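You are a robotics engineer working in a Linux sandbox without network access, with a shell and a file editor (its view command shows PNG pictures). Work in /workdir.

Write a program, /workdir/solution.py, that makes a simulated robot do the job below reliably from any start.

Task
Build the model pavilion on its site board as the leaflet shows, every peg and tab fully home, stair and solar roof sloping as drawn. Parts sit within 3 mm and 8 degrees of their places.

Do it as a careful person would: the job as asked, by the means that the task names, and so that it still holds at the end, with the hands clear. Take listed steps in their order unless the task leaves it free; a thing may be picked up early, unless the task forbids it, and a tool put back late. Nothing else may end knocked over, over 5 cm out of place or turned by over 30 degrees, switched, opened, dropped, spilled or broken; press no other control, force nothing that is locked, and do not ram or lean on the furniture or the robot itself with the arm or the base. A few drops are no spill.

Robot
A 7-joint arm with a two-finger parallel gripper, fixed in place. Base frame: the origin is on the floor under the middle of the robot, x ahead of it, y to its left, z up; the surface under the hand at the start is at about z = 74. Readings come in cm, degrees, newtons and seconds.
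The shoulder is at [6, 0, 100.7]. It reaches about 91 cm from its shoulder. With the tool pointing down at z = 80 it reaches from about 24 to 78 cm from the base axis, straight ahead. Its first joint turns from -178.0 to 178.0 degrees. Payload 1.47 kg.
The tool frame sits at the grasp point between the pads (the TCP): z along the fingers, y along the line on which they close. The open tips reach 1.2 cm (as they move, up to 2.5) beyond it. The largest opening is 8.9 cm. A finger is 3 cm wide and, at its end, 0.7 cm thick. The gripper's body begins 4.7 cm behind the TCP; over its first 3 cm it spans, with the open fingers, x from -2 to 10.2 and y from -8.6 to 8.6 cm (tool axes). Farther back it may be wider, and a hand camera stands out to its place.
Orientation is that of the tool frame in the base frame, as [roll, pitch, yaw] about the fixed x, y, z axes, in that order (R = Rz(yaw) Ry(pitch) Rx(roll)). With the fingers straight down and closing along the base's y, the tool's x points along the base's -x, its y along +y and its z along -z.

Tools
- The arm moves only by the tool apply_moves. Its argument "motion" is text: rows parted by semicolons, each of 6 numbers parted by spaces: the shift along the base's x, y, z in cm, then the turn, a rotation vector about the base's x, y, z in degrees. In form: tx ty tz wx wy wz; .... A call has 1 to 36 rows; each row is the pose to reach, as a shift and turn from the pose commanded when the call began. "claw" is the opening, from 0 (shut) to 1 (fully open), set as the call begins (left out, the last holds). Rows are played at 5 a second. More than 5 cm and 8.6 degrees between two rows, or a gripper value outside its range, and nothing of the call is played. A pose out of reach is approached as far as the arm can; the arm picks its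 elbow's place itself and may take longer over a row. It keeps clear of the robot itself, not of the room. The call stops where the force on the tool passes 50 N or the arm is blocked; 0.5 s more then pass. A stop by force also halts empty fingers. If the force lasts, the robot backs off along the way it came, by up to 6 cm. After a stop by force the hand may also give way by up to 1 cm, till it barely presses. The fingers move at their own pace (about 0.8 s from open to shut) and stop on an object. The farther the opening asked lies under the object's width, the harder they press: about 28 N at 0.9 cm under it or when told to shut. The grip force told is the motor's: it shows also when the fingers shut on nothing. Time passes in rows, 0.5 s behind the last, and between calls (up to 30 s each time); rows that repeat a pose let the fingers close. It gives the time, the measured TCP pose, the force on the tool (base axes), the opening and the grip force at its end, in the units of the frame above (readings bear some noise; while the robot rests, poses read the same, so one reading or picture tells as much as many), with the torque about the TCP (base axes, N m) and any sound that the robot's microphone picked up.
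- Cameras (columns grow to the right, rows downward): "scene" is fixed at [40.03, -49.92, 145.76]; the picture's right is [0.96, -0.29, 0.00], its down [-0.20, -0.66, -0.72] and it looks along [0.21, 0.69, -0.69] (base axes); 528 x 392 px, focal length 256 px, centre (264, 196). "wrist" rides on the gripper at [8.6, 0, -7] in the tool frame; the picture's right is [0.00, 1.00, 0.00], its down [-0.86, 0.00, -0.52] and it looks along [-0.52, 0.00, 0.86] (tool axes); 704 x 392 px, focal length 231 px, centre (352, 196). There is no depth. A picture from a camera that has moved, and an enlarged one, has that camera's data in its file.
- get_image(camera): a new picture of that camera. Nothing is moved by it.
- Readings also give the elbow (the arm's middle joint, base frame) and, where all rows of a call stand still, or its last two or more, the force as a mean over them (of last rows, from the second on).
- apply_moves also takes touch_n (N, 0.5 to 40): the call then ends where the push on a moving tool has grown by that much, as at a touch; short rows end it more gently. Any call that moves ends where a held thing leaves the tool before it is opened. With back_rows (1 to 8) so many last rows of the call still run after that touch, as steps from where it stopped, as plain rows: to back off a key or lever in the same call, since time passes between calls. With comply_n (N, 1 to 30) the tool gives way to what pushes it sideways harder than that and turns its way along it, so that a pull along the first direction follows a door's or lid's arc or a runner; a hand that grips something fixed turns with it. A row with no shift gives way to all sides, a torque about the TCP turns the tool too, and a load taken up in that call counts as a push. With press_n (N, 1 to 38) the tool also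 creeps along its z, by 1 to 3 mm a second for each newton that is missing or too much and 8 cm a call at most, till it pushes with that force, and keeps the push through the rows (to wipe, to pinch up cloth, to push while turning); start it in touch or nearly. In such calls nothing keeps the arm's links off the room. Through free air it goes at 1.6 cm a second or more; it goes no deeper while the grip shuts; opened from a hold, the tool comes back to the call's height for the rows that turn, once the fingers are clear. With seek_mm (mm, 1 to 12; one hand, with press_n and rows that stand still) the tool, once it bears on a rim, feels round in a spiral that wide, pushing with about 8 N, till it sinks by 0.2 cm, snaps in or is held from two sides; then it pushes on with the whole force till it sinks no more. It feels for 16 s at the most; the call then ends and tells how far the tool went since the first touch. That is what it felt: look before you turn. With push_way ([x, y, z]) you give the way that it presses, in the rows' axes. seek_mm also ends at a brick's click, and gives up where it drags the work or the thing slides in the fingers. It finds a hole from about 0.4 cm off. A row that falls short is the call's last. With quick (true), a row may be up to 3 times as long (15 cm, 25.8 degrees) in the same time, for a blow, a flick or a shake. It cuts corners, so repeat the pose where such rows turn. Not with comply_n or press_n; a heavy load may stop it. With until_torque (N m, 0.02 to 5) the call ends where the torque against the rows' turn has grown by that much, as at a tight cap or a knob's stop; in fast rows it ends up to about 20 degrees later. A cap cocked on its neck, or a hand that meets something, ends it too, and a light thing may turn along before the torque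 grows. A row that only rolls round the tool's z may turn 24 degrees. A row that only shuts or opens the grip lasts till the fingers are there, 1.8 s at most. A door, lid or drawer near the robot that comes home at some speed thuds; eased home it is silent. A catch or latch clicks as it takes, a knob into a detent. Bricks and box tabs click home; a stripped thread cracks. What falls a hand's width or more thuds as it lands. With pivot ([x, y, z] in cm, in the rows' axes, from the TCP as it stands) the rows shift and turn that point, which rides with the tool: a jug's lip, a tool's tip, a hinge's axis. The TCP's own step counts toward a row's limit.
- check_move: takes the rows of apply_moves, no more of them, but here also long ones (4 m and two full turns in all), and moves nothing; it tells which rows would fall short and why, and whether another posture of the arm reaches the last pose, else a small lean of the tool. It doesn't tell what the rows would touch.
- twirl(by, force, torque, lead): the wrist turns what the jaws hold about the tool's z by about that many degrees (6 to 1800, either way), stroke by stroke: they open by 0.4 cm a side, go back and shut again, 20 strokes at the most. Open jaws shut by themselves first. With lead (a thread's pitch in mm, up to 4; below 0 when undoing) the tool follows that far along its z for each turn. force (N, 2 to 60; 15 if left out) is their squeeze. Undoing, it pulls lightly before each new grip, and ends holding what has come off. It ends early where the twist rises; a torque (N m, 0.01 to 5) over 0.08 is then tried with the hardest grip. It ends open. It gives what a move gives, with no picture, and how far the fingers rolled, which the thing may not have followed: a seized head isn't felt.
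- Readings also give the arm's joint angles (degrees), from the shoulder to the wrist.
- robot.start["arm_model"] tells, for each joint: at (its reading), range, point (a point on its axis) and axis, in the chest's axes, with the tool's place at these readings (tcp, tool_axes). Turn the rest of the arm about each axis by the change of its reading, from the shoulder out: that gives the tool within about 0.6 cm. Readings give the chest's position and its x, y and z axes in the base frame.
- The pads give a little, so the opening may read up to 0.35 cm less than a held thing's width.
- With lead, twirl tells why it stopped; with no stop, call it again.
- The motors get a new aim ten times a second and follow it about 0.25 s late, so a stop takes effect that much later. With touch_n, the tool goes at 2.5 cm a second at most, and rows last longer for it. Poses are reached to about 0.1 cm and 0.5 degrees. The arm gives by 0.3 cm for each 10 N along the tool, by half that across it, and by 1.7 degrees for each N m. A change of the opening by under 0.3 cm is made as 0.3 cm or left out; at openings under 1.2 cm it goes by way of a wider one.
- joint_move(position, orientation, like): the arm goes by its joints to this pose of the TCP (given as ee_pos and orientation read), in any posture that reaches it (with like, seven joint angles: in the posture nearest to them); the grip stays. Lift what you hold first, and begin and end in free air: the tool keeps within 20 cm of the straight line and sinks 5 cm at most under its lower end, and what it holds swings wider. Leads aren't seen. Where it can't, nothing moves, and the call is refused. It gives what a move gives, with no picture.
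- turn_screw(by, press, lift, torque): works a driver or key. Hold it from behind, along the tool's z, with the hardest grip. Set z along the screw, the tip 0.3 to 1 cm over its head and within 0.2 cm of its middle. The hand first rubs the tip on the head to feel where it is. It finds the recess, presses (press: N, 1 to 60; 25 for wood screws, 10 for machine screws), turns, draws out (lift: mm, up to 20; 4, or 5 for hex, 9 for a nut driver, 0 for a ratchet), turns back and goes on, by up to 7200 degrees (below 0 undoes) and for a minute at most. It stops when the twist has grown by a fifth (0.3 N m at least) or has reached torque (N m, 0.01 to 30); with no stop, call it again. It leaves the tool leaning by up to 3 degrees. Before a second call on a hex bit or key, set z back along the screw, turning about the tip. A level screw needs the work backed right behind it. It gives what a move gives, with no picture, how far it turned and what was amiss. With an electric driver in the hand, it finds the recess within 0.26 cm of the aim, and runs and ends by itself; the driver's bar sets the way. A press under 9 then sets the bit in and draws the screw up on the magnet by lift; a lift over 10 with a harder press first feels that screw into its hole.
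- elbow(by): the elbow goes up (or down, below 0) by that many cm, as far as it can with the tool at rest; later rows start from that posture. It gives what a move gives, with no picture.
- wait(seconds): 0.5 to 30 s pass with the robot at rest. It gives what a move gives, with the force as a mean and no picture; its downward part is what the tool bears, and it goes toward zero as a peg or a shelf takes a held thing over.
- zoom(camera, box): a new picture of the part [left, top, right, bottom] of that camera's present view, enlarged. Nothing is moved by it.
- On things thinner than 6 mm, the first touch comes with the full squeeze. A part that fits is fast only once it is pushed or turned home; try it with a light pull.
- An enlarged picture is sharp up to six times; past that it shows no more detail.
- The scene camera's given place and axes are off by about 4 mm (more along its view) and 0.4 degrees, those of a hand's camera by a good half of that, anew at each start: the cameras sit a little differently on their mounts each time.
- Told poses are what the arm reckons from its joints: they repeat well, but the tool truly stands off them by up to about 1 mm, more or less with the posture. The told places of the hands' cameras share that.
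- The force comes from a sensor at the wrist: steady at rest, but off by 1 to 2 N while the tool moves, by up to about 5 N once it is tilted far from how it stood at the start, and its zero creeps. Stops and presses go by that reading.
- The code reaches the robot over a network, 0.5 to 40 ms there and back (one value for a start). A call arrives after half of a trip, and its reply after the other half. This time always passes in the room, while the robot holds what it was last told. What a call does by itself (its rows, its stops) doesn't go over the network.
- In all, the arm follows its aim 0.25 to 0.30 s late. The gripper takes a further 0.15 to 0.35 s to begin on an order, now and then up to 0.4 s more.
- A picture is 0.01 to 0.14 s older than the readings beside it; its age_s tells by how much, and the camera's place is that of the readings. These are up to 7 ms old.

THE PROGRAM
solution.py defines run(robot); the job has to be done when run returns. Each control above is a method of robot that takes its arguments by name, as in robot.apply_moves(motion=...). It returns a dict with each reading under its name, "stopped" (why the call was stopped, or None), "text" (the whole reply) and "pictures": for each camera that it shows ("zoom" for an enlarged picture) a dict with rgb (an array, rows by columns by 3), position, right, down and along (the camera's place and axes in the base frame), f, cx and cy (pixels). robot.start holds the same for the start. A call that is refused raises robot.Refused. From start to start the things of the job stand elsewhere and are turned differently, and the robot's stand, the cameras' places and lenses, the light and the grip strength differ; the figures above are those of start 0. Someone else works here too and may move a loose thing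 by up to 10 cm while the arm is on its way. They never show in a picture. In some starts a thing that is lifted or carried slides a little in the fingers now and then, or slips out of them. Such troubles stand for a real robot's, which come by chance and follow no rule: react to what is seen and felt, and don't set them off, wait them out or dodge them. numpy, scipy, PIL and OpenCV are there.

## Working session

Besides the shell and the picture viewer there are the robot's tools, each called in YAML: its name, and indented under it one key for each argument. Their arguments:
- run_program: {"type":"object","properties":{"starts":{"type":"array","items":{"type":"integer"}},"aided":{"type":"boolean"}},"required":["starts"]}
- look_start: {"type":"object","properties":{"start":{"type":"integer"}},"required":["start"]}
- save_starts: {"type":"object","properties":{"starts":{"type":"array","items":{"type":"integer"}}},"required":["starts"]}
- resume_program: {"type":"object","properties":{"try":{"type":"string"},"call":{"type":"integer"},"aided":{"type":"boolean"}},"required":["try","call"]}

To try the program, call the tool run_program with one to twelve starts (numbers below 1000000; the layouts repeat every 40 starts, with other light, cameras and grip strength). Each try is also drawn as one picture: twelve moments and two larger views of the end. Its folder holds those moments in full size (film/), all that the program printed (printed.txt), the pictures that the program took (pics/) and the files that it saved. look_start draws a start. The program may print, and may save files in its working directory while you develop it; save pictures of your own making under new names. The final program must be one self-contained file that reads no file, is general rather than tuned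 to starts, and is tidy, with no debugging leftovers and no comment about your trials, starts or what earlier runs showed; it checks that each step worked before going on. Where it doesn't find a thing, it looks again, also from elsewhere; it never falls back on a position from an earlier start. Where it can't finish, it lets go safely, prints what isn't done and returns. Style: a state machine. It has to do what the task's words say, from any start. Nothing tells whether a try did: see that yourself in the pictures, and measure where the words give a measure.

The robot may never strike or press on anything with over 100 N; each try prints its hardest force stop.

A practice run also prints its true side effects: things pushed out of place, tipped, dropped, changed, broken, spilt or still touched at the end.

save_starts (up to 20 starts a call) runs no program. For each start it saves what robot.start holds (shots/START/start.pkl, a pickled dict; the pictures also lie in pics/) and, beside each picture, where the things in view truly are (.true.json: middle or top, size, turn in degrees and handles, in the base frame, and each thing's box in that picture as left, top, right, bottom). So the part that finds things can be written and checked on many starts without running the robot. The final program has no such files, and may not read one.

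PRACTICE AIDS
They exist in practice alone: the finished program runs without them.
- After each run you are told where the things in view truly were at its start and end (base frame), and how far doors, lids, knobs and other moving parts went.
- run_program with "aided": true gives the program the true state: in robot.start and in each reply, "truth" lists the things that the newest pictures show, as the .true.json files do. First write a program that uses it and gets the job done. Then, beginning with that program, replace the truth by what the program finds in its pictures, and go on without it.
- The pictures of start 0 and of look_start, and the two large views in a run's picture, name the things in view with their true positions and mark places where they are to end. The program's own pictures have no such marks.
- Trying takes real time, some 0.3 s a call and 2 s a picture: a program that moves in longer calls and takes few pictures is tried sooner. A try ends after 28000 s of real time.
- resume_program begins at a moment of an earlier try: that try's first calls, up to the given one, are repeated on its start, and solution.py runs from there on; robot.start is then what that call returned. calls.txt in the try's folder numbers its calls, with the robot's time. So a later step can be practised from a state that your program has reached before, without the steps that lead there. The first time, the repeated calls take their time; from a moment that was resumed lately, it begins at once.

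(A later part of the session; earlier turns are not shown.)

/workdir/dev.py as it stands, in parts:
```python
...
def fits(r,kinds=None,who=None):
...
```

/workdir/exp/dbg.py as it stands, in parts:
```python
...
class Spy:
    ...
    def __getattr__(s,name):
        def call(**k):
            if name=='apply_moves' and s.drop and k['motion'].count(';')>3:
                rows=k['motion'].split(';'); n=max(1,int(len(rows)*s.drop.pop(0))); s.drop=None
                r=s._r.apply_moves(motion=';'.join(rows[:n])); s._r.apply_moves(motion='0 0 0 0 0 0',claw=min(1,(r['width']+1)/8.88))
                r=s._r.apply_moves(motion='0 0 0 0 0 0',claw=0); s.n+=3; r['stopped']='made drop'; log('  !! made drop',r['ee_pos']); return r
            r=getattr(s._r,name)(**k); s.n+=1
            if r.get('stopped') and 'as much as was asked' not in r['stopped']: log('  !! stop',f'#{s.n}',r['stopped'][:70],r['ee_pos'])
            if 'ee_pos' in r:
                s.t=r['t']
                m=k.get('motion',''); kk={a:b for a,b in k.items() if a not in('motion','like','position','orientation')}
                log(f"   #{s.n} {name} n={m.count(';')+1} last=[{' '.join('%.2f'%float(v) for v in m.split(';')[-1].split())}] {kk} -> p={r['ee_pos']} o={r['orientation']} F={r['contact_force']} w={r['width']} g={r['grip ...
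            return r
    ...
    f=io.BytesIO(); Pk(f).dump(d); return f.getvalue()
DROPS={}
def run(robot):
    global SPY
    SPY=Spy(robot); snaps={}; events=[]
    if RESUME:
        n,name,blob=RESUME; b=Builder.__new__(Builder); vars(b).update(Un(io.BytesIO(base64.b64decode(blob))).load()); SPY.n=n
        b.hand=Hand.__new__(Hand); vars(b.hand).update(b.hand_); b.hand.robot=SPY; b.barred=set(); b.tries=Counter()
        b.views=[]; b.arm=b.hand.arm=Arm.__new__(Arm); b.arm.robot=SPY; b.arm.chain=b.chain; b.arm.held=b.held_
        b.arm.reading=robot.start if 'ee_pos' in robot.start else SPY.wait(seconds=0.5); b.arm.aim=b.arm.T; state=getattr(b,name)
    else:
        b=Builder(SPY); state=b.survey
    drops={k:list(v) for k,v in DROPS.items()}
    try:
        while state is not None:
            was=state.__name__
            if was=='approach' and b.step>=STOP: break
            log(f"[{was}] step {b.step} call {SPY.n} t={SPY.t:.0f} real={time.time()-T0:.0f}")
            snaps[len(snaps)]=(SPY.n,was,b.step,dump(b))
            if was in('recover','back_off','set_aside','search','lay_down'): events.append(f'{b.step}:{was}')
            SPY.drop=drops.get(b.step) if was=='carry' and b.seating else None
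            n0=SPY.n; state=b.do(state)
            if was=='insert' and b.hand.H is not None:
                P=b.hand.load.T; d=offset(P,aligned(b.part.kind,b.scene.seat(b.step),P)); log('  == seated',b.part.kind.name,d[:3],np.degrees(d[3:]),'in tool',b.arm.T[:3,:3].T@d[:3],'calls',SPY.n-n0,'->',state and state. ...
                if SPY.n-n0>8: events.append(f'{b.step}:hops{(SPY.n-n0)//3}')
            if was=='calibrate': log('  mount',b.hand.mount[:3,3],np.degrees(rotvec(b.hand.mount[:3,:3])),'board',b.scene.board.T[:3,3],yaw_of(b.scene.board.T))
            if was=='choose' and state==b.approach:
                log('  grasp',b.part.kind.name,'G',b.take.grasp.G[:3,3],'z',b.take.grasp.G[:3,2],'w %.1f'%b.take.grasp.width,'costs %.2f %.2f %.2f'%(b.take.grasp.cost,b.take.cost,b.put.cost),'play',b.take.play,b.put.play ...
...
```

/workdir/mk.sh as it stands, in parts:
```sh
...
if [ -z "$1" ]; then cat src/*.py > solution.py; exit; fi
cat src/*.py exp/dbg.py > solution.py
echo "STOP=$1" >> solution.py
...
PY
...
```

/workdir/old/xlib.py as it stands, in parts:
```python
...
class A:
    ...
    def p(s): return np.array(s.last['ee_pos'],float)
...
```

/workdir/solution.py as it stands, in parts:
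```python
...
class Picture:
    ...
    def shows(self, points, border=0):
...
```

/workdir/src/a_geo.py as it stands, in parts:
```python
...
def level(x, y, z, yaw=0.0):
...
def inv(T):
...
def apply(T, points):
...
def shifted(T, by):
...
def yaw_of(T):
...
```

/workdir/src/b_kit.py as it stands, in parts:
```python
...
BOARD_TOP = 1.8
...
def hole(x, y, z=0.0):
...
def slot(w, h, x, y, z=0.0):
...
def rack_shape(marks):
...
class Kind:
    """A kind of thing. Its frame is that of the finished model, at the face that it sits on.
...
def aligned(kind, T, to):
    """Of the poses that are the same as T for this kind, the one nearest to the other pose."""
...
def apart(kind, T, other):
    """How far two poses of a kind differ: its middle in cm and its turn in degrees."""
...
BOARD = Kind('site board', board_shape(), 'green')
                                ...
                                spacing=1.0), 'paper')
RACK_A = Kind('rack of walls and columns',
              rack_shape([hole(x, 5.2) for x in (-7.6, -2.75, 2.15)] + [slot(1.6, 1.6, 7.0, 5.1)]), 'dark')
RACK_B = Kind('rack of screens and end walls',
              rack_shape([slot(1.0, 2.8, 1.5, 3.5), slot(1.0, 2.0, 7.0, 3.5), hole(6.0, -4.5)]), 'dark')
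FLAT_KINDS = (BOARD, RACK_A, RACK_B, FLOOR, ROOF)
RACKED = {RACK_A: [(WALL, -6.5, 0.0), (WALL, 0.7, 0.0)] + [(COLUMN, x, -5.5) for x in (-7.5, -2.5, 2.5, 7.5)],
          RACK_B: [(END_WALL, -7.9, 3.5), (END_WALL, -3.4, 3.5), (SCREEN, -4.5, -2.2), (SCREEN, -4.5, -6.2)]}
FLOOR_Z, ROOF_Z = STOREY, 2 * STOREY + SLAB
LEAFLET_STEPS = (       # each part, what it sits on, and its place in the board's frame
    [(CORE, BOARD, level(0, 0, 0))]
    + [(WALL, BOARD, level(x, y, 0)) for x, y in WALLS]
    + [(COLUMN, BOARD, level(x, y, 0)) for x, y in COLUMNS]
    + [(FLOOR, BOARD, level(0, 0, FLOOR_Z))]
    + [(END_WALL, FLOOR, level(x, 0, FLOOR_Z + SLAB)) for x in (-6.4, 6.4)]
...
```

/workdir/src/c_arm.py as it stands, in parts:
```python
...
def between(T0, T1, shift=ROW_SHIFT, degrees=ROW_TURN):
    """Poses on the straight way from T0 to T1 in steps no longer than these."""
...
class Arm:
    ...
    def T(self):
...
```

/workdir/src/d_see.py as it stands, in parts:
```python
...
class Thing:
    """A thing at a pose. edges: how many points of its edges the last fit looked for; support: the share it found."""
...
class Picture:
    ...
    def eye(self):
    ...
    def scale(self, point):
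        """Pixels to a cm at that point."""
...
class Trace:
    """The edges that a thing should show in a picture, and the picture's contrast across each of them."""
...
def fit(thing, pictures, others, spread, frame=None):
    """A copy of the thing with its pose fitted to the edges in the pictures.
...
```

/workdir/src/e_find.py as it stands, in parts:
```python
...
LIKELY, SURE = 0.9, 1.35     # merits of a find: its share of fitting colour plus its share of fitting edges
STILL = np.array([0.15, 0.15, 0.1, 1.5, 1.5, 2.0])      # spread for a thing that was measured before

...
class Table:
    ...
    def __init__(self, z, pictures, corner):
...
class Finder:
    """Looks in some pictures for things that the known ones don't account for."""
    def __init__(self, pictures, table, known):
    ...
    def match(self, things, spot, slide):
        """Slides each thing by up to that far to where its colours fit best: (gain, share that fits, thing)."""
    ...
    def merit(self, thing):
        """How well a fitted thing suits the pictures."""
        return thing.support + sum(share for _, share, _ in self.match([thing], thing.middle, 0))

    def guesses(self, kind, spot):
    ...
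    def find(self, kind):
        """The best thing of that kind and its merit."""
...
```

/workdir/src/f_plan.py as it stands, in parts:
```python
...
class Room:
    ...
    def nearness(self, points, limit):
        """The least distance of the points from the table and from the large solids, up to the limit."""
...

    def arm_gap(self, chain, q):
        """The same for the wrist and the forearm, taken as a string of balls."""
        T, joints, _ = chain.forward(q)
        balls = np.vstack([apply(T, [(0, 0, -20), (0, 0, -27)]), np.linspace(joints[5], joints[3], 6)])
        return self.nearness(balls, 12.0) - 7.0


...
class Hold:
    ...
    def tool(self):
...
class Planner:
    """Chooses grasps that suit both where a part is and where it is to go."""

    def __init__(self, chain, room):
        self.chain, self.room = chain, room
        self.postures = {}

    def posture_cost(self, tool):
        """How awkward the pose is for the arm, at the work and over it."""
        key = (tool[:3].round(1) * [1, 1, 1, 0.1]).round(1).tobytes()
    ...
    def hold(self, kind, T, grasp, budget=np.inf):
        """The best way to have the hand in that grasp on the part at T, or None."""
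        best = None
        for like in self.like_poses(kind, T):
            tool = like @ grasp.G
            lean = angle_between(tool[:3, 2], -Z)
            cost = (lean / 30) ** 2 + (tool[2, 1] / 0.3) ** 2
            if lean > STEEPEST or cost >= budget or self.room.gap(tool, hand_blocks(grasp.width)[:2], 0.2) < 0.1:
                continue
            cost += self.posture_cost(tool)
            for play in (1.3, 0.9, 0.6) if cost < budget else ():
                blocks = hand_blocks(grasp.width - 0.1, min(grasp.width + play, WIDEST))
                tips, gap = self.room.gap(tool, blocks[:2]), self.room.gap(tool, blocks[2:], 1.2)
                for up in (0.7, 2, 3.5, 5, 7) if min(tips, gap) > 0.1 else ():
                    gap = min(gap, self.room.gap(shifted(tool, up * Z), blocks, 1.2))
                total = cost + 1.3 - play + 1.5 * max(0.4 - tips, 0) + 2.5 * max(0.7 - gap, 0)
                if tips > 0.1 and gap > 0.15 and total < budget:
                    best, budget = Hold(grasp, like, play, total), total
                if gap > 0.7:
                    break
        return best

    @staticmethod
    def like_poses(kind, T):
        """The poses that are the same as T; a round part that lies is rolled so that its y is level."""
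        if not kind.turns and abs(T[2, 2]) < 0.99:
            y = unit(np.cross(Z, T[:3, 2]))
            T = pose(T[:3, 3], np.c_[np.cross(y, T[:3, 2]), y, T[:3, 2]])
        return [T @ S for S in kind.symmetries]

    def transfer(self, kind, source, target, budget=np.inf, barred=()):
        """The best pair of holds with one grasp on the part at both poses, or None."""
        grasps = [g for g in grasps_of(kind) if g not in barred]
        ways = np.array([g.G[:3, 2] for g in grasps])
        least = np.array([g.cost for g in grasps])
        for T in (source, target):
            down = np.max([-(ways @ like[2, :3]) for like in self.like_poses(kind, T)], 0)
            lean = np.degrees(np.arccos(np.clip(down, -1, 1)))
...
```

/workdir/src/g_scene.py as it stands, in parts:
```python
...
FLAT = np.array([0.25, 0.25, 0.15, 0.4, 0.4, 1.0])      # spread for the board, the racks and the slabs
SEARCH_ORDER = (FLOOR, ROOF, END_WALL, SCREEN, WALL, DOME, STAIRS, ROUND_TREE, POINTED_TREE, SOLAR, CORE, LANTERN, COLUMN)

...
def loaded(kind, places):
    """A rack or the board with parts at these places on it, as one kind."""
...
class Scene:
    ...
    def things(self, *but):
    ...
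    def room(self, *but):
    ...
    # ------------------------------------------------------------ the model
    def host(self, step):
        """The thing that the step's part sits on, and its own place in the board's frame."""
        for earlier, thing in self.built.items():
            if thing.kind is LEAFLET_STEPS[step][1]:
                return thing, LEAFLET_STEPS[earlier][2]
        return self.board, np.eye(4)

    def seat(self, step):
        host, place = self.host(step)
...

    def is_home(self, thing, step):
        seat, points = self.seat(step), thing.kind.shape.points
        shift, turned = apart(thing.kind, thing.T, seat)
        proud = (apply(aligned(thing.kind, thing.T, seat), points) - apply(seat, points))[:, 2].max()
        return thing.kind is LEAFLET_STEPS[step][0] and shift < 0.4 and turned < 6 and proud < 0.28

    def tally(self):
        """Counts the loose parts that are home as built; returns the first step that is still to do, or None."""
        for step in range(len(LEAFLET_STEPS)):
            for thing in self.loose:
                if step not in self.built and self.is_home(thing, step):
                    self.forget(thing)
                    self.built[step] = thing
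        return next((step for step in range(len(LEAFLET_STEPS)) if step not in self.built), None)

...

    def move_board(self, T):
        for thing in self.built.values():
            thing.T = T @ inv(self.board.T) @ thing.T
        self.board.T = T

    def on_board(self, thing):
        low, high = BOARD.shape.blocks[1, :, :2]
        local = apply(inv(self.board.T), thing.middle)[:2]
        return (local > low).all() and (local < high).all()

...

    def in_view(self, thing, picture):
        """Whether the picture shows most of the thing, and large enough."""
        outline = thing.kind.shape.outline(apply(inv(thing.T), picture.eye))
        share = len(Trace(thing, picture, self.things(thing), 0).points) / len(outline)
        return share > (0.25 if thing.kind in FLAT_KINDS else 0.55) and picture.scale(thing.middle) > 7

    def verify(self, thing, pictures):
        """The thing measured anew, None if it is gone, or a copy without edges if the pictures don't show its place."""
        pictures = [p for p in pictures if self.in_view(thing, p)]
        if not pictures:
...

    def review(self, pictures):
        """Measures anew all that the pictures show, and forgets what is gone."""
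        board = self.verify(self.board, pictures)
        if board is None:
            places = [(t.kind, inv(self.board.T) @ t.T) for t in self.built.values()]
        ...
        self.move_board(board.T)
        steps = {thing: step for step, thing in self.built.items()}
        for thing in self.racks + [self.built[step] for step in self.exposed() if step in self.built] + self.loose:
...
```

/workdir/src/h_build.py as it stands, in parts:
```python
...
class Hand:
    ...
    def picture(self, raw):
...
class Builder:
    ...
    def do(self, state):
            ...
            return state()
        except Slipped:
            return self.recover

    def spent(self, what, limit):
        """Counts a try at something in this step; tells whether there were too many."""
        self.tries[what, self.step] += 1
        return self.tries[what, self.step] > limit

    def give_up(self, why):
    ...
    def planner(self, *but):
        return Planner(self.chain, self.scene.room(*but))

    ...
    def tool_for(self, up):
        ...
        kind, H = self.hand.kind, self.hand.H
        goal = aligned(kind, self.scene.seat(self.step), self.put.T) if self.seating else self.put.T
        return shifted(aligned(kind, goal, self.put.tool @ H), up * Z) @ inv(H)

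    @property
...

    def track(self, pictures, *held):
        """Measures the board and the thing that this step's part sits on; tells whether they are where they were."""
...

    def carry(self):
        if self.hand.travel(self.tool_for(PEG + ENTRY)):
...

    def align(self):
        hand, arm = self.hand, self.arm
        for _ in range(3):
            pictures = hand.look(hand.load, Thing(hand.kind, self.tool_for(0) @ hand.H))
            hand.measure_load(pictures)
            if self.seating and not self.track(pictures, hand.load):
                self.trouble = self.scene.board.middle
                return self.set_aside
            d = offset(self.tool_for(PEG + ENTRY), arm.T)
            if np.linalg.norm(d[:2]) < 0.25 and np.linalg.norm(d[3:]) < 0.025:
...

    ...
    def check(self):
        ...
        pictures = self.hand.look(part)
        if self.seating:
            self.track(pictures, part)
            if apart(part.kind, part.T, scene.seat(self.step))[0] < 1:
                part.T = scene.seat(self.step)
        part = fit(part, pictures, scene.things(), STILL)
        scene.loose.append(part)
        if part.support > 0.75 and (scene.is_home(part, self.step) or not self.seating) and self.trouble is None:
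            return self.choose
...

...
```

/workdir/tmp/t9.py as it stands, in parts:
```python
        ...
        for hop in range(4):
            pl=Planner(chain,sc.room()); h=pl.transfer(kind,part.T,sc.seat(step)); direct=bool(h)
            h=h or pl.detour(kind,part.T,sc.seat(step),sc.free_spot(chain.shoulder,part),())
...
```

View /workdir/tmp/a.png

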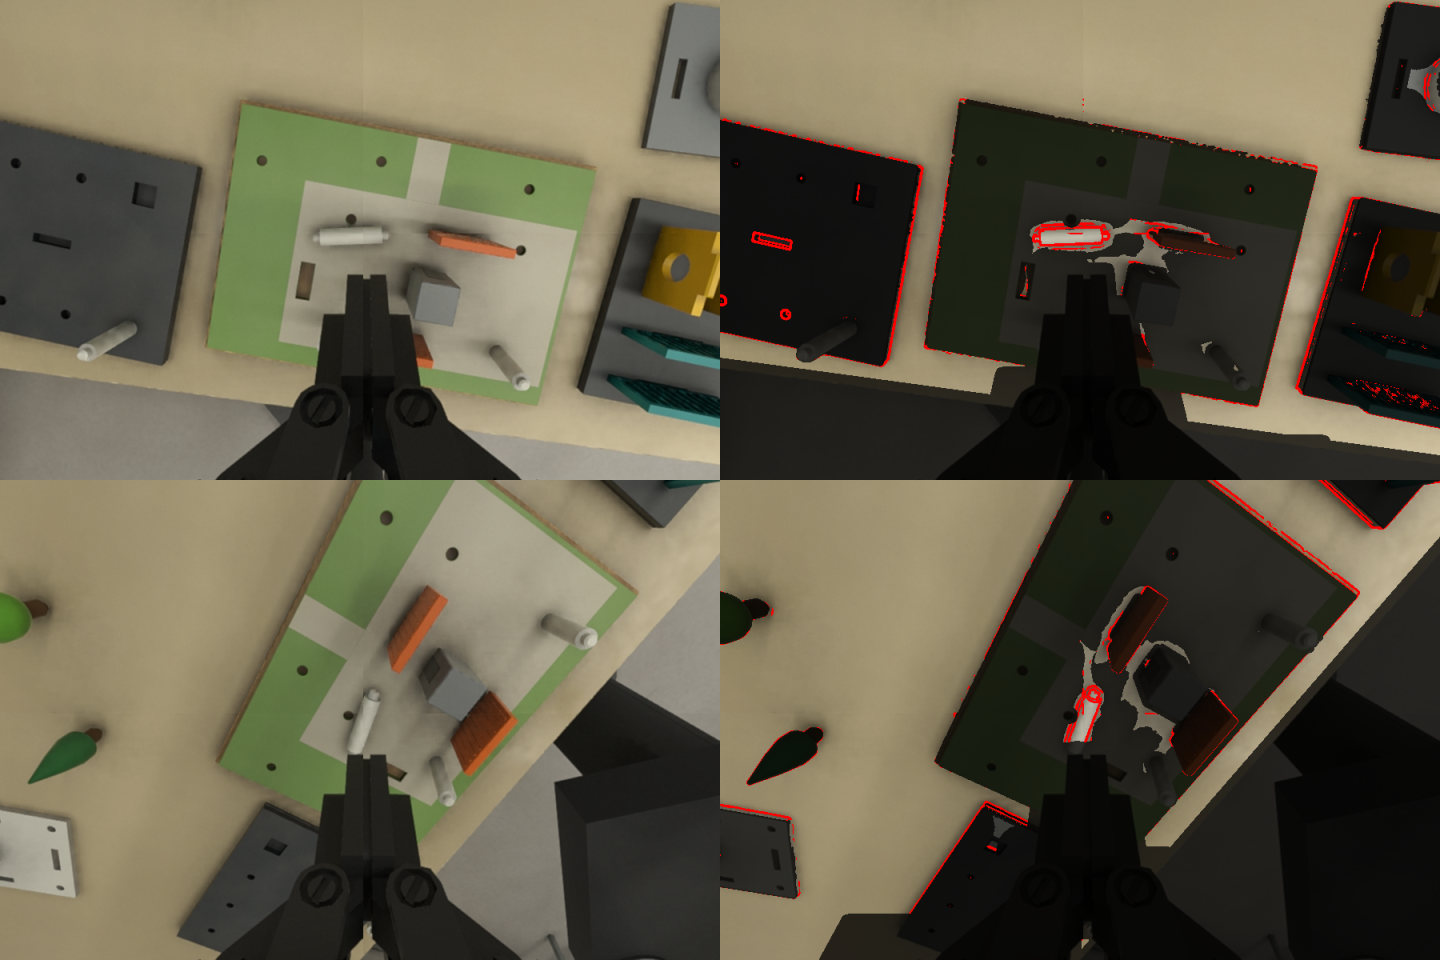

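```bash
cd /workdir && python3 - <<'E'
from tmp.edit import *
f='src/b_kit.py'
between(f,"RACK_A = Kind(","FLAT_KINDS =",'''RACK_A = Kind('rack of walls and columns',
              rack_shape([hole(x, 5.2) for x in (-7.6, -2.75, 2.15)] + [hole(x, -5.5) for x in (-7.5, -2.5, 2.5, 7.5)]
                         + [slot(1.6, 1.6, 7.0, 5.1), slot(2.8, 0.6, -6.5, 0), slot(2.8, 0.6, 0.7, 0)]), 'dark')
RACK_B = Kind('rack of screens and end walls',
              rack_shape([slot(1.0, 2.8, 1.5, 3.5), slot(1.0, 2.0, 7.0, 3.5), hole(6.0, -4.5)]
                         + [slot(0.6, 2.8, x, 3.5) for x in (-7.9, -3.4)] + [slot(4.0, 0.6, -4.5, y) for y in (-2.2, -6.2)]), 'dark')
''')
f='src/e_find.py'
sub(f,"STILL = np","CLEAR = 0.62                 # the least share of fitting edges of a thing that is there\nSTILL = np")
sub(f,'''        """How well a fitted thing suits the pictures."""
        return thing.support + sum(share for _, share, _ in self.match([thing], thing.middle, 0))
''','''        """How well a fitted thing suits the pictures; colour can't make up for edges that are missing."""
        colour = sum(share for _, share, _ in self.match([thing], thing.middle, 0))
        return thing.support + colour - 5 * max(CLEAR - thing.support, 0)
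''')
f='src/f_plan.py'
sub(f,'''    def arm_gap(self''','''    def screens(self, eye, point):
        """Whether a large solid stands between the eye and the point."""
        return self.nearness(np.linspace(eye, point, 32), 0.1) < 0

    def arm_gap(self''')
sub(f,'''    def __init__(self, chain, room):
        self.chain, self.room = chain, room
''','''    def __init__(self, chain, lens, room):
        self.chain, self.lens, self.room = chain, lens, room
''')
sub(f,'''            cost += self.posture_cost(tool)
''','''            foot = Thing(kind, like).middle
            foot[2] = apply(like, kind.shape.points)[:, 2].min() + 1.5
            cost += self.posture_cost(tool) + 1.5 * self.room.screens(apply(tool, self.lens) + 1.5 * Z, foot)
''')
sub(f,'''"""Chooses grasps that suit both where a part is and where it is to go."""''','''"""Chooses grasps that suit both where a part is and where it is to go. lens: the camera's place on the tool."""''')
f='src/g_scene.py'
between(f,"    def host(self, step):","    def is_home(",'''    def host(self, step):
        """The thing that the step's part sits on."""
        return next((t for t in self.built.values() if t.kind is LEAFLET_STEPS[step][1]), self.board)

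    def seat(self, step):
        return self.board.T @ LEAFLET_STEPS[step][2]

''')
sub(f,"                    self.built[step] = thing\n","                    self.built[step] = Thing(thing.kind, self.seat(step))\n")
between(f,"    def move_board(self, T):","    def on_board",'''    def move_board(self, T):
        self.board.T = T
        for step, thing in self.built.items():
            thing.T = self.seat(step)

''')
between(f,"    def verify(self","    def review(",'''    def verify(self, thing, pictures, *held):
        """The thing measured anew, None if it is gone, or a copy without edges if the pictures don't show its place."""
        others = self.things(thing) + list(held)
        pictures = [p for p in pictures if self.in_view(thing, p, others)]
        if not pictures:
            return Thing(thing.kind, thing.T)
        finder, spread = Finder(pictures, self.table, others), FLAT if thing.kind in FLAT_KINDS else STILL
        near = fit(thing, pictures, others, spread)
        if near.support < 0.75:
            far = fit(thing, pictures, others, 3.5 * spread)
            if far.support > near.support + 0.1 and (far.support > 0.8 or finder.merit(far) > LIKELY):
                return far
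        return near if near.support > CLEAR or finder.merit(near) > LIKELY else None

    def track(self, pictures, *held):
        """Measures the board anew where the pictures show it; False if it isn't where it was."""
        self.move_board(level(*self.board.T[:2, 3], self.table.z + BOARD_TOP, yaw_of(self.board.T)))
        board = self.verify(self.board, pictures, *held)
        if board is not None:
            self.move_board(board.T)
        return board is not None

    def seat_in(self, pictures, step, *held):
        """The step's seat as these pictures show it."""
        host = self.host(step)
        seen = host if host is self.board else fit(host, pictures, self.things() + list(held), BUILT)
        agrees = seen.edges > 150 and seen.support > 0.7 and apart(host.kind, seen.T, host.T)[0] < 0.25
        return (seen.T @ inv(host.T) if agrees else np.eye(4)) @ self.seat(step)

''')
between(f,"    def in_view(self","    def verify(",'''    @staticmethod
    def in_view(thing, picture, others):
        """Whether the picture shows most of the thing, or much of a flat one, and large enough."""
        outline = thing.kind.shape.outline(apply(inv(thing.T), picture.eye))
        share = len(Trace(thing, picture, others, 0).points) / len(outline)
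        return share > (0.15 if thing.kind in FLAT_KINDS else 0.55) and picture.scale(thing.middle) > 7

''')
between(f,"        board = self.verify(self.board, pictures)\n        if board is None:","        steps = {",'''        if not self.track(pictures):
            places = [(t.kind, inv(self.board.T) @ t.T) for t in self.built.values()]
            board, merit = self.finder(pictures, self.board, *self.built.values()).find(loaded(BOARD, places))
            if merit > LIKELY:
                self.move_board(board.T)
                self.track(pictures)
''')
sub(f,"SEARCH_ORDER =","BUILT = np.array([0.1, 0.1, 0.1, 0.4, 0.4, 0.7])        # and for a part that is home\nSEARCH_ORDER =")
f='src/h_build.py'
between(f,"    def track(self, pictures, *held):","    def carry(self)","")
sub(f,'''        goal = aligned(kind, self.scene.seat(self.step), self.put.T) if self.seating else self.put.T
        return shifted(aligned(kind, goal, self.put.tool @ H), up * Z) @ inv(H)
''','''        return shifted(aligned(kind, self.put.T, self.put.tool @ H), up * Z) @ inv(H)
''')
sub(f,'''            if self.seating and not self.track(pictures, hand.load):
                self.trouble = self.scene.board.middle
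                return self.set_aside
''','''            if self.seating and not scene.track(pictures, hand.load):
                self.trouble = scene.board.middle
                return self.set_aside
            if self.seating:
                self.put.T = aligned(hand.kind, scene.seat_in(pictures, self.step, hand.load), self.put.T)
''')
sub(f,'''        hand, arm = self.hand, self.arm
        for _ in range(3):''','''        scene, hand, arm = self.scene, self.hand, self.arm
        for _ in range(3):''')
sub(f,'''        if self.seating:
            self.track(pictures, part)
            if apart(part.kind, part.T, scene.seat(self.step))[0] < 1:
                part.T = scene.seat(self.step)
        part = fit(part, pictures, scene.things(), STILL)
        scene.loose.append(part)
        if part.support > 0.75 and''','''        if self.seating and scene.track(pictures, part) and apart(part.kind, part.T, scene.seat(self.step))[0] < 1:
            part.T = scene.seat(self.step)
        part = fit(part, pictures, scene.things(), STILL)
        scene.loose.append(part)
        if part.support > CLEAR and''')
sub(f,"return Planner(self.chain, self.scene.room(*but))","return Planner(self.chain, self.hand.camera[:3, 3], self.scene.room(*but))")
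E
grep -n "Planner(" tmp/t9.py; sed -i 's/Planner(chain,/Planner(chain,np.array([8.6,0,-7]),/; s/Planner(ch,/Planner(ch,np.array([8.6,0,-7]),/' tmp/t9.py; cat > tmp/u3.py <<'E'
from dev import *
# share of the board's outline in view at align / check looks
for r in ('020_start1','020_start5'):
    out=[]
    for n,w,k,T0,T1,spread,frame,others,P in fits(r,['BOARD'],['track']):
        t=Thing(BOARD,T1)
        out.append('%d:'%n+'/'.join('%.2f'%(len(Trace(t,p,others,0).points)/len(BOARD.shape.outline(apply(inv(t.T),p.eye)))) for p in P)+'(%.0f)'%P[0].scale(t.middle))
    print(*out)
E
python3 tmp/u3.py
```

```text
13:            pl=Planner(chain,sc.room()); h=pl.transfer(kind,part.T,sc.seat(step)); direct=bool(h)
97:0.67/0.28(16) 106:0.69/0.15(13) 119:0.72/0.08(12) 122:0.73/0.11(12) 125:0.72/0.08(12) 131:0.77/0.11(11) 144:0.62/0.10(16) 150:0.72/0.13(13) 163:0.45/0.13(18) 172:0.52/0.15(15) 185:0.61/0.09(13) 191:0.67/0.11(11) 204:0.36/0.16(26) 210:0.38/0.14(20) 223:0.58/0.20(13) 229:0.64/0.16(11) 242:0.33/0.17(12) 248:0.43/0.30(10) 261:0.24/0.03(15) 267:0.24/0.04(12) 280:0.49/0.13(10) 286:0.54/0.11(9) 299:0.42/0.20(12) 305:0.49/0.21(10) 318:0.41/0.19(12) 324:0.41/0.20(10) 337:0.31/0.07(10) 343:0.35/0.10(9) 356:0.33/0.00(10) 362:0.34/0.01(9) 377:0.37/0.03(10) 383:0.43/0.05(9) 396:0.26/0.01(10) 402:0.29/0.06(9) 415:0.48/0.25(11) 421:0.50/0.18(10) 434:0.37/0.17(11) 440:0.53/0.07(9) 487:0.42/0.13(12) 490:0.42/0.13(12) 496:0.56/0.16(11) 514:0.84/0.53(12) 520:0.49/0.29(12)
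97:0.77/0.16(14) 106:0.85/0.10(12) 119:0.72/0.09(13) 125:0.76/0.11(11) 138:0.47/0.09(16) 147:0.70/0.12(13) 160:0.64/0.11(12) 166:0.73/0.12(11) 179:0.61/0.10(13) 185:0.67/0.11(11) 231:0.61/0.10(12) 237:0.72/0.10(10) 290:0.28/0.10(22) 293:0.27/0.09(23) 299:0.40/0.20(19) 312:0.38/0.25(12) 318:0.54/0.39(10) 332:0.41/0.10(10) 338:0.53/0.10(8) 352:0.49/0.12(11) 370:0.49/0.12(11) 376:0.54/0.10(9) 389:0.41/0.20(12) 395:0.48/0.20(10) 408:0.39/0.19(12) 414:0.40/0.19(11) 427:0.15/0.12(10) 476:0.30/0.06(10) 482:0.31/0.06(9) 495:0.33/0.04(9) 501:0.34/0.02(8) 514:0.14/0.03(10) 520:0.17/0.03(9) 533:0.35/0.00(8) 539:0.46/0.09(7) 552:0.05/0.01(15) 567:0.15/0.03(12) 580:0.30/0.10(13) 586:0.40/0.10(11) 599:0.25/0.05(15) 617:0.25/0.06(15) 620:0.39/0.07(15) 626:0.39/0.10(12) 660:0.10/0.05(16) 666:0.22/0.09(13)
```

```bash
cd /workdir && python3 - <<'E'
from tmp.edit import *
f='src/g_scene.py'
sub(f,'''        pictures = [p for p in pictures if self.in_view(thing, p, others)]
        if not pictures:
            return Thing(thing.kind, thing.T)
''','''        pictures = [p for p in pictures if p.scale(thing.middle) > 7]
        if not any(self.in_view(thing, p, others) for p in pictures):
            return Thing(thing.kind, thing.T)
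        pictures = [p for p in pictures if p.shows(apply(thing.T, thing.kind.shape.cloud)).any()]
''')
sub(f,"or much of a flat one, and large enough.","or a good piece of a flat one.")
sub(f," and picture.scale(thing.middle) > 7\n","\n")
f='src/h_build.py'
sub(f,'''        except Slipped:
            return self.recover
''','''        except Slipped:
            return self.recover
        except self.hand.robot.Refused as refusal:
            if self.spent('refused', 3):
                return None if state == self.finish else self.give_up(f'the robot refuses: {refusal}')
            return self.choose if self.hand.H is None else self.set_aside
''')
f='exp/dbg.py'
sub(f,"DROPS={}\n","DROPS={}; DROPP=0; SEED=0\n")
sub(f,"    drops={k:list(v) for k,v in DROPS.items()}\n","""    rng=np.random.default_rng([SEED,int(abs(robot.start.get('ee_pos',[0])[0])*100),int(robot.start['pictures']['wrist']['rgb'].sum()) if robot.start.get('pictures') else 0])
    drops={k:[rng.uniform(0.1,1.1)] for k in range(20) if rng.random()<DROPP}
    drops.update({k:list(v) for k,v in DROPS.items()})
""")
sub(f,"rows=k['motion'].split(';'); n=max(1,int(len(rows)*s.drop.pop(0)))","rows=k['motion'].split(';'); n=max(1,int(len(rows)*s.drop.pop(0)))")
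sub(f,"q3={r['joint angles'][2]} q7=","el={r['elbow'][2]} q7=")
sub(f,"events.append(f'{b.step}:{was}')","events.append(f'{b.step}:{was[:4]}')")
E
./mk.sh 20; echo "DROPP=0.4" >> solution.py; python3 -c "import solution"
```

```text
(no output)
```

run_program:
  starts: [0,2,8,13]

```text
start 0: the program ran to its end; ended at 1612 s after 1099 calls; force stops 0; side effects: none; picture: runs/021_start0/film.png
truly, at the start (base frame, cm): model site board middle [49.2, 36.6, 74.9], turned -45.0 degrees; grey lift core middle [37.9, 18.6, 76.5], turned -143.0 degrees; white column middle [10.6, 46.2, 77.2], turned -41.0 degrees; white column middle [14.3, 42.9, 77.2], turned -41.0 degrees; white column middle [18.1, 39.6, 77.2], turned -41.0 degrees; white column middle [21.8, 36.3, 77.2], turned -41.0 degrees; orange wall middle [14.9, 49.7, 76.9], turned -41.0 degrees; yellow end wall middle [55.9, 16.9, 77.2], turned -43.0 degrees; teal window screen middle [54.7, 10.3, 76.9], turned -43.0 degrees; round tree middle [23.2, 54.1, 76.8], turned -165.0 degrees; orange wall middle [20.4, 44.9, 76.9], turned -41.0 degrees; yellow end wall middle [59.2, 13.9, 77.2], turned -43.0 degrees; teal window screen middle [51.9, 7.4, 76.9], turned -43.0 degrees; round tree middle [34.1, 74.3, 76.8], turned 31.0 degrees; pointed tree middle [30.9, 30.5, 77.5], turned 71.0 degrees; red stair middle [68.6, 0.0, 76.9], turned 76.0 degrees
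truly, at the end (base frame, cm): model site board middle [49.3, 36.6, 74.9], turned -45.0 degrees; orange wall middle [44.4, 37.9, 77.7], turned 134.0 degrees; yellow end wall middle [44.1, 44.1, 83.0], turned 135.0 degrees; round tree middle [38.3, 37.7, 78.0], turned 166.0 degrees; yellow end wall middle [53.1, 35.0, 83.0], turned -45.0 degrees; teal window screen middle [45.8, 36.7, 82.7], turned -45.0 degrees; round tree middle [46.1, 29.9, 78.0], turned 29.0 degrees; pointed tree middle [53.1, 24.9, 78.7], turned -41.0 degrees; red stair middle [55.7, 33.9, 78.0], turned -45.0 degrees; solar roof middle [51.1, 37.1, 86.4], turned -45.0 degrees; gold lantern middle [47.2, 40.9, 90.1], turned 30.0 degrees; white upper floor middle [48.6, 39.5, 82.7], turned -45.0 degrees; grey roof middle [48.6, 39.5, 86.1], turned -45.0 degrees; blue dome middle [47.2, 40.9, 87.8], turned 179.0 degrees; leaflet middle [73.8, 51.3, 87.3], turned -27.0 degrees; model parts holder middle [19.8, 45.4, 74.5], turned -41.0 degrees
built 20 real 1803 s 1:reco 1:sear 1:back 1:hops5 1:hops13 1:hops16 1:sear 1:sear 2:lay_ 5:reco 5:sear 9:reco 9:sear 11:reco 11:sear 12:reco 12:sear 14:lay_ 14:reco 14:sear 17:reco 17:sear 17:lay_

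start 2: the program ran to its end; ended at 1664 s after 1073 calls; force stops 0; side effects: pv column3 on the floor; picture: runs/021_start2/film.png
truly, at the start (base frame, cm): model site board middle [51.0, 31.0, 74.9], turned -52.0 degrees; grey lift core middle [61.0, 15.0, 76.5], turned 18.0 degrees; white column middle [13.9, 43.8, 77.2], turned -45.0 degrees; white column middle [17.4, 40.2, 77.2], turned -45.0 degrees; white column middle [21.0, 36.7, 77.2], turned -45.0 degrees; white column middle [24.5, 33.2, 77.2], turned -45.0 degrees; orange wall middle [18.5, 47.0, 76.9], turned -45.0 degrees; yellow end wall middle [63.3, 8.4, 77.2], turned -43.0 degrees; teal window screen middle [62.0, 1.9, 76.9], turned -43.0 degrees; round tree middle [37.4, 53.6, 76.8], turned -169.0 degrees; orange wall middle [23.6, 41.9, 76.9], turned -45.0 degrees; yellow end wall middle [66.6, 5.4, 77.2], turned -43.0 degrees; teal window screen middle [59.3, -1.0, 76.9], turned -43.0 degrees; round tree middle [38.9, 45.2, 76.8], turned -98.0 degrees; pointed tree middle [44.0, 12.8, 77.5], turned 58.0 degrees; red stair middle [49.0, 5.8, 76.8], turned -111.0 degrees
truly, at the end (base frame, cm): model site board middle [51.0, 31.0, 74.9], turned -52.0 degrees; grey lift core middle [50.7, 33.9, 77.7], turned 128.0 degrees; white column middle [49.9, 41.4, 78.0], turned -64.0 degrees; white column middle [49.9, 28.4, 76.4], turned -142.0 degrees; white column middle [57.5, 33.4, 76.4], turned -169.0 degrees; orange wall middle [54.9, 34.9, 77.7], turned -52.0 degrees; yellow end wall middle [18.7, 68.9, 74.3], turned 46.0 degrees; teal window screen middle [62.0, 1.9, 76.9], turned -43.0 degrees; orange wall middle [46.4, 32.8, 77.7], turned -52.0 degrees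; yellow end wall middle [7.9, 54.1, 74.3], turned -104.0 degrees; teal window screen middle [59.2, -1.0, 76.9], turned -43.0 degrees; round tree middle [38.9, 45.2, 76.8], turned -98.0 degrees; pointed tree middle [44.0, 12.8, 77.5], turned 58.0 degrees; red stair middle [49.0, 5.8, 76.8], turned -111.0 degrees; solar roof middle [71.8, 17.0, 75.1], turned 74.0 degrees; gold lantern middle [78.9, -4.8, 74.7], turned 70.0 degrees
Not done, as the upper floor would not go home: upper floor, yellow end wall, yellow end wall, window screen, window screen, roof, dome, solar roof, lantern, stair, pointed tree, round tree, round tree
built 7 real 2011 s 1:reco 1:sear 2:reco 2:sear 2:lay_ 4:reco 4:sear 7:reco 7:sear 8:sear 7:lay_ 7:sear 9:sear 9:sear 7:lay_ 7:lay_ 8:sear 7:lay_ 8:sear 7:lay_ 9:sear 7:lay_ 7:lay_ 8:sear 7:lay_ 7:sear

start 8: the program ran to its end; ended at 785 s after 614 calls; force stops 0; side effects: none; picture: runs/021_start8/film.png
truly, at the start (base frame, cm): model site board middle [35.3, 28.9, 74.9], turned -30.0 degrees; grey lift core middle [34.8, 51.9, 76.5], turned -155.0 degrees; white column middle [4.9, 48.3, 77.2], turned -44.0 degrees; white column middle [8.5, 44.8, 77.2], turned -44.0 degrees; white column middle [12.0, 41.3, 77.2], turned -44.0 degrees; white column middle [15.6, 37.8, 77.2], turned -44.0 degrees; orange wall middle [9.4, 51.5, 76.9], turned -44.0 degrees; yellow end wall middle [50.9, 15.5, 77.2], turned -43.0 degrees; teal window screen middle [49.6, 9.0, 76.9], turned -43.0 degrees; round tree middle [36.3, 56.4, 75.2], turned 9.0 degrees; orange wall middle [14.6, 46.5, 76.9], turned -44.0 degrees; yellow end wall middle [54.2, 12.5, 77.2], turned -43.0 degrees; teal window screen middle [46.9,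 6.0, 76.9], turned -43.0 degrees; round tree middle [4.0, 40.7, 76.8], turned 70.0 degrees; pointed tree middle [41.1, 54.2, 77.5], turned 137.0 degrees; red stair middle [67.9, -5.0, 76.8], turned -31.0 degrees
truly, at the end (base frame, cm): model site board middle [35.3, 28.9, 74.9], turned -30.0 degrees; white column middle [30.4, 38.1, 78.0], turned -75.0 degrees; white column middle [41.5, 31.6, 78.0], turned -85.0 degrees; orange wall middle [37.5, 33.9, 77.7], turned -30.0 degrees; yellow end wall middle [28.4, 34.7, 83.0], turned -31.0 degrees; teal window screen middle [35.9, 34.8, 82.7], turned -31.0 degrees; round tree middle [36.3, 56.4, 75.2], turned 9.0 degrees; yellow end wall middle [39.4, 28.2, 83.0], turned 150.0 degrees; teal window screen middle [31.9, 27.9, 82.7], turned -31.0 degrees; round tree middle [4.0, 40.7, 76.8], turned 70.0 degrees; pointed tree middle [41.1, 54.2, 77.5], turned 137.0 degrees; solar roof middle [57.9, 22.6, 75.1], turned 21.0 degrees; gold lantern middle [44.0, 3.1, 75.2], turned 81.0 degrees; white upper floor middle [33.9, 31.4, 82.7], turned 149.0 degrees; grey roof middle [47.0, 35.6, 76.3], turned -52.0 degrees; blue dome middle [33.3, 73.9, 75.5], turned -97.0 degrees
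Not done, as there is no way to take the roof: roof, dome, solar roof, lantern, stair, pointed tree, round tree, round tree
built 12 real 925 s 0:sear 0:reco 0:sear 1:reco 1:sear 4:reco 4:sear 9:reco 9:sear 12:reco 12:sear 12:reco 12:sear 12:sear 12:sear

start 13: the program ran to its end; ended at 982 s after 849 calls; force stops 0; side effects: none; picture: runs/021_start13/film.png
truly, at the start (base frame, cm): model site board middle [43.6, 26.5, 74.9], turned -45.0 degrees; grey lift core middle [25.1, 31.1, 75.3], turned 79.0 degrees; white column middle [8.1, 44.9, 77.2], turned -45.0 degrees; white column middle [11.7, 41.4, 77.2], turned -45.0 degrees; white column middle [15.2, 37.8, 77.2], turned -45.0 degrees; white column middle [18.7, 34.3, 77.2], turned -45.0 degrees; orange wall middle [12.7, 48.1, 76.9], turned -45.0 degrees; yellow end wall middle [54.7, 10.2, 77.2], turned -43.0 degrees; teal window screen middle [53.3, 3.7, 76.9], turned -43.0 degrees; round tree middle [8.7, 37.5, 76.8], turned -6.0 degrees; orange wall middle [17.8, 43.0, 76.9], turned -45.0 degrees; yellow end wall middle [57.9, 7.1, 77.2], turned -43.0 degrees; teal window screen middle [50.5, 0.8, 76.9], turned -43.0 degrees; round tree middle [38.6, 45.6, 76.8], turned 96.0 degrees; pointed tree middle [25.9, 47.9, 77.5], turned 129.0 degrees; red stair middle [36.0, 13.1, 76.8], turned -12.0 degrees
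truly, at the end (base frame, cm): model site board middle [43.6, 26.5, 74.9], turned -45.0 degrees; white column middle [35.5, 31.1, 78.0], turned -15.0 degrees; yellow end wall middle [38.4, 33.9, 83.0], turned 135.0 degrees; round tree middle [8.7, 37.5, 76.8], turned -6.0 degrees; orange wall middle [38.8, 27.8, 77.7], turned -45.0 degrees; round tree middle [38.6, 45.6, 76.8], turned 96.0 degrees; pointed tree middle [25.9, 47.9, 77.5], turned 129.0 degrees; red stair middle [36.0, 13.1, 76.8], turned -12.0 degrees; solar roof middle [58.8, 10.4, 75.7], turned 12.0 degrees; white upper floor middle [42.9, 29.3, 82.7], turned -45.0 degrees; grey roof middle [43.0, 29.4, 86.1], turned -45.0 degrees; blue dome middle [41.6, 30.8, 87.8], turned 117.0 degrees; model parts holder middle [17.3, 43.5, 74.5], turned -45.0 degrees
Not done, as the solar roof was not found: solar roof, lantern, stair, pointed tree, round tree, round tree
built 14 real 1129 s 1:hops5 4:reco 4:sear 5:reco 5:sear 6:reco 6:sear 13:reco 13:sear 14:reco 14:sear 14:sear
```

```bash
cd /workdir; grep -n "made drop\|!! stop" runs/021_start2/log.txt | cut -c1-140; awk '/^\[/{s=$3} s>=7' runs/021_start2/log.txt | grep -v '^   #' | grep -v '^\[\(approach\|pick\|carry\|align\|release\|check\|insert\)' | sed 's/  */ /g; s/\[ /[/g; s/ \]/]/g' | cut -c1-165 | head -60
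```

```text
89:  !! made drop [50.15, 38.24, 85.26]
141:  !! made drop [46.37, 32.8, 83.28]
246:  !! made drop [34.91, 41.3, 85.49]
353:  !! stop #364 stopped in row 6: the held thing left the tool; the commanded pose is  [33.44, 59.03, 86.65]
407:  !! made drop [63.07, 9.87, 82.47]
 fit[confirm] #358 upper floor: d=[0.01 -0.05 -0.01] r=[-0.04 -0.07 0.05] sup=0.92 n=1047 at [27.94 63.39 74.] tilt 0.1
 !! stop #364 stopped in row 6: the held thing left the tool; the commanded pose is [33.44, 59.03, 86.65]
[recover] step 7 call 364 t=501 real=577
[search] step 7 call 366 t=504 real=578
 verify[review] #387 orange wall sup 0.74 off [0.06 0.76]
 !! gone[find_parts] #387 upper floor [50.65 33.78 82.64]
 find upper floor: 1.63 [29.81 61.43 76.49] yaw 130 tilt 0 sup 0.91 1.9s
[choose] step 7 call 387 t=519 real=598
 grasp upper floor G [0. 0. 4.9] z [0. 0. -1.] w 2.6 costs 0.51 0.03 0.00 play 1.3 1.3 lean 0>0 seat
 fit[confirm] #391 upper floor: d=[0.01 -0.01 -0.01] r=[-0.07 -0.13 -0.02] sup=0.92 n=1049 at [29.81 61.42 73.98] tilt 0.1
 fit[measure_load] #400 upper floor: d=[-0.01 -0. -0.01] r=[0.23 -0.15 0.01] sup=0.96 n=899 at [50.65 33.74 81.49] tilt 0.1
 == seated upper floor [0.09 0.04 -0.] [0.04 0.08 -0.3] in tool [0.09 0.02 0.] calls 2 -> release
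 fit[check] #406 upper floor: d=[0.01 0.08 -0.02] r=[-0.24 0.16 -0.01] sup=0.89 n=1021 at [50.66 33.85 80.21] tilt 0.0
[choose] step 7 call 406 t=553 real=626
 grasp yellow end wall G [0. 0. 0.34] z [-0. 0. 1.] w 5.6 costs 0.60 0.33 0.24 play 1.3 1.3 lean 0>0 seat
 fit[confirm] #410 yellow end wall: d=[-0.05 0.06 0.03] r=[-0.02 0.21 -0.28] sup=0.99 n=600 at [63.32 8.44 75.01] tilt 0.1
 !! made drop [63.07, 9.87, 82.47]
 fit[measure_load] #423 yellow end wall: d=[-0.04 -0.01 -0.05] r=[0.66 2.84 0.12] sup=0.47 n=357 at [46.75 38.7 86.62] tilt 176.9
 fit[measure_load] #423 yellow end wall: d=[0.58 -0.31 0.93] r=[-2.26 7.09 -2.89] sup=0.27 n=474 at [46.15 38.84 85.63] tilt 172.3
 fit[seat_in] #423 upper floor: d=[0.16 -0.16 0.27] r=[0.13 0.1 -1.09] sup=0.28 n=464 at [50.79 33.68 80.45] tilt 0.1
 == seated yellow end wall [-0.02 0.03 -0.95] [0.03 0.28 0.24] in tool [0.04 0.01 0.95] calls 2 -> release
 fit[check] #429 yellow end wall: d=[0.16 0.12 0.05] r=[-0.66 2.16 2.46] sup=0.37 n=567 at [46.89 39.03 80.81] tilt 2.3
[search] step 8 call 429 t=590 real=660
 !! gone[review] #450 upper floor [50.63 33.83 82.68]
 !! gone[review] #450 yellow end wall [46.98 39.05 83.01]
 !! gone[find_parts] #450 upper floor [50.63 33.83 82.68]
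 find upper floor: 1.57 [45.93 50.89 77.55] yaw 116 tilt 8 sup 0.94 5.6s
 find yellow end wall: 1.54 [46.63 38.95 78.57] yaw 128 tilt 0 sup 0.88 1.0s
[choose] step 8 call 450 t=608 real=686
 grasp yellow end wall G [0. -0. 0.01] z [0. 0. 1.] w 0.6 costs 1.31 0.00 0.00 play 1.3 1.3 lean 0>0 rest [8.19 62.97 78.94] [-0. -0. 1.]
 fit[confirm] #454 yellow end wall: d=[-0.01 0.01 -0.02] r=[0. -0.06 -0.08] sup=0.89 n=424 at [46.61 38.96 76.35] tilt 0.1
 fit[measure_load] #463 yellow end wall: d=[-0.02 -0.03 0.05] r=[-0.05 0.19 -0.] sup=0.99 n=303 at [8.15 62.97 80.25] tilt 179.8
[lay_down] step 7 call 463 t=658 real=739
 fit[check] #469 yellow end wall: d=[0. 0.01 0.04] r=[0.07 -0.01 0.01] sup=0.92 n=440 at [8.19 62.97 78.92] tilt 179.8
[choose] step 7 call 469 t=665 real=746
 grasp upper floor G [0. 0. 4.9] z [0. 0. -1.] w 2.6 costs 0.51 0.32 0.00 play 1.3 1.3 lean 8>0 seat
 fit[confirm] #473 upper floor: d=[0.01 -0.01 0.01] r=[-0.03 -0.03 0.01] sup=0.93 n=1045 at [46.08 50.57 75.09] tilt 8.0
 fit[measure_load] #482 upper floor: d=[-0.03 -0.02 -0.02] r=[-0.07 -0.1 -0.13] sup=0.96 n=870 at [50.62 33.83 81.56] tilt 0.5
 == seated upper floor [0.3 0.45 0.12] [0.21 -0.86 0.36] in tool [0.51 -0.17 -0.11] calls 8 -> release
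 fit[check] #494 upper floor: d=[0.31 0.45 -0.06] r=[-0.03 0.16 0.18] sup=0.89 n=1038 at [50.92 34.31 80.15] tilt 0.1
[search] step 7 call 494 t=701 real=778
[choose] step 7 call 515 t=716 real=795
 grasp upper floor G [0. 0. 4.9] z [0. 0. -1.] w 2.6 costs 0.51 0.00 0.00 play 1.3 1.3 lean 0>0 seat
 fit[confirm] #519 upper floor: d=[0. -0.02 -0.05] r=[-0.1 0.01 -0.04] sup=0.90 n=1047 at [50.9 34.28 80.14] tilt 0.1
 fit[measure_load] #528 upper floor: d=[0.02 -0.02 -0.07] r=[-0.17 0.02 -0.09] sup=0.96 n=865 at [50.61 33.87 81.6] tilt 0.1
 == seated upper floor [0.06 0.06 -0.03] [-0.06 0.01 0.17] in tool [0.08 -0.01 0.03] calls 2 -> release
 fit[check] #534 upper floor: d=[0.05 0.12 -0.01] r=[-0.05 0.06 0.16] sup=0.89 n=1021 at [50.7 33.93 80.17] tilt 0.0
[choose] step 7 call 534 t=744 real=817
 grasp yellow end wall G [0. 0. 0.34] z [-0. 0. 1.] w 5.6 costs 0.60 0.39 0.24 play 1.3 1.3 lean 0>0 seat
 fit[confirm] #538 yellow end wall: d=[-0.04 0.11 0.03] r=[0.31 0.22 -0.11] sup=0.97 n=603 at [66.6 5.34 74.99] tilt 0.1
 fit[measure_load] #548 yellow end wall: d=[-0.07 -0.08 0.04] r=[-0.2 0.54 0.05] sup=0.98 n=589 at [46.76 38.76 86.46] tilt 179.5
 fit[seat_in] #548 upper floor: d=[0.08 0.07 -0.01] r=[0.06 0.14 0.] sup=0.92 n=512 at [50.72 33.88 80.15] tilt 0.1
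 == seated yellow end wall [0.09 0.09 -0.97] [-0.02 -0.01 -0.11] in tool [0.02 0.13 0.97] calls 2 -> release
 fit[check] #554 yellow end wall: d=[-0.38 0.09 -0.01] r=[-0.06 -0.13 2.11] sup=0.93 n=558 at [46.35 38.98 80.74] tilt 0.2
[choose] step 8 call 554 t=777 real=846
 grasp yellow end wall G [0. 0. 0.34] z [-0. 0. 1.] w 5.6 costs 0.60 0.28 0.24 play 1.3 1.3 lean 0>0 seat
 fit[confirm] #558 yellow end wall: d=[0.09 -0.04 -0.01] r=[0.22 0.68 -0.29] sup=0.97 n=656 at [8.22 62.98 78.94] tilt 179.7
 fit[measure_load] #568 yellow end wall: d=[-0.01 0.04 -0.03] r=[0.07 -0.23 0.13] sup=0.98 n=536 at [54.49 28.76 86.59] tilt 179.8
 fit[seat_in] #568 upper floor: d=[0.05 0.04 0.08] r=[0.4 0.34 2.17] sup=0.60 n=510 at [50.69 33.88 80.3] tilt 0.6
 == seated yellow end wall [-0.01 -0.02 -0.89] [0.11 0.02 -0.29] in tool [0.01 0.02 0.89] calls 2 -> release
```

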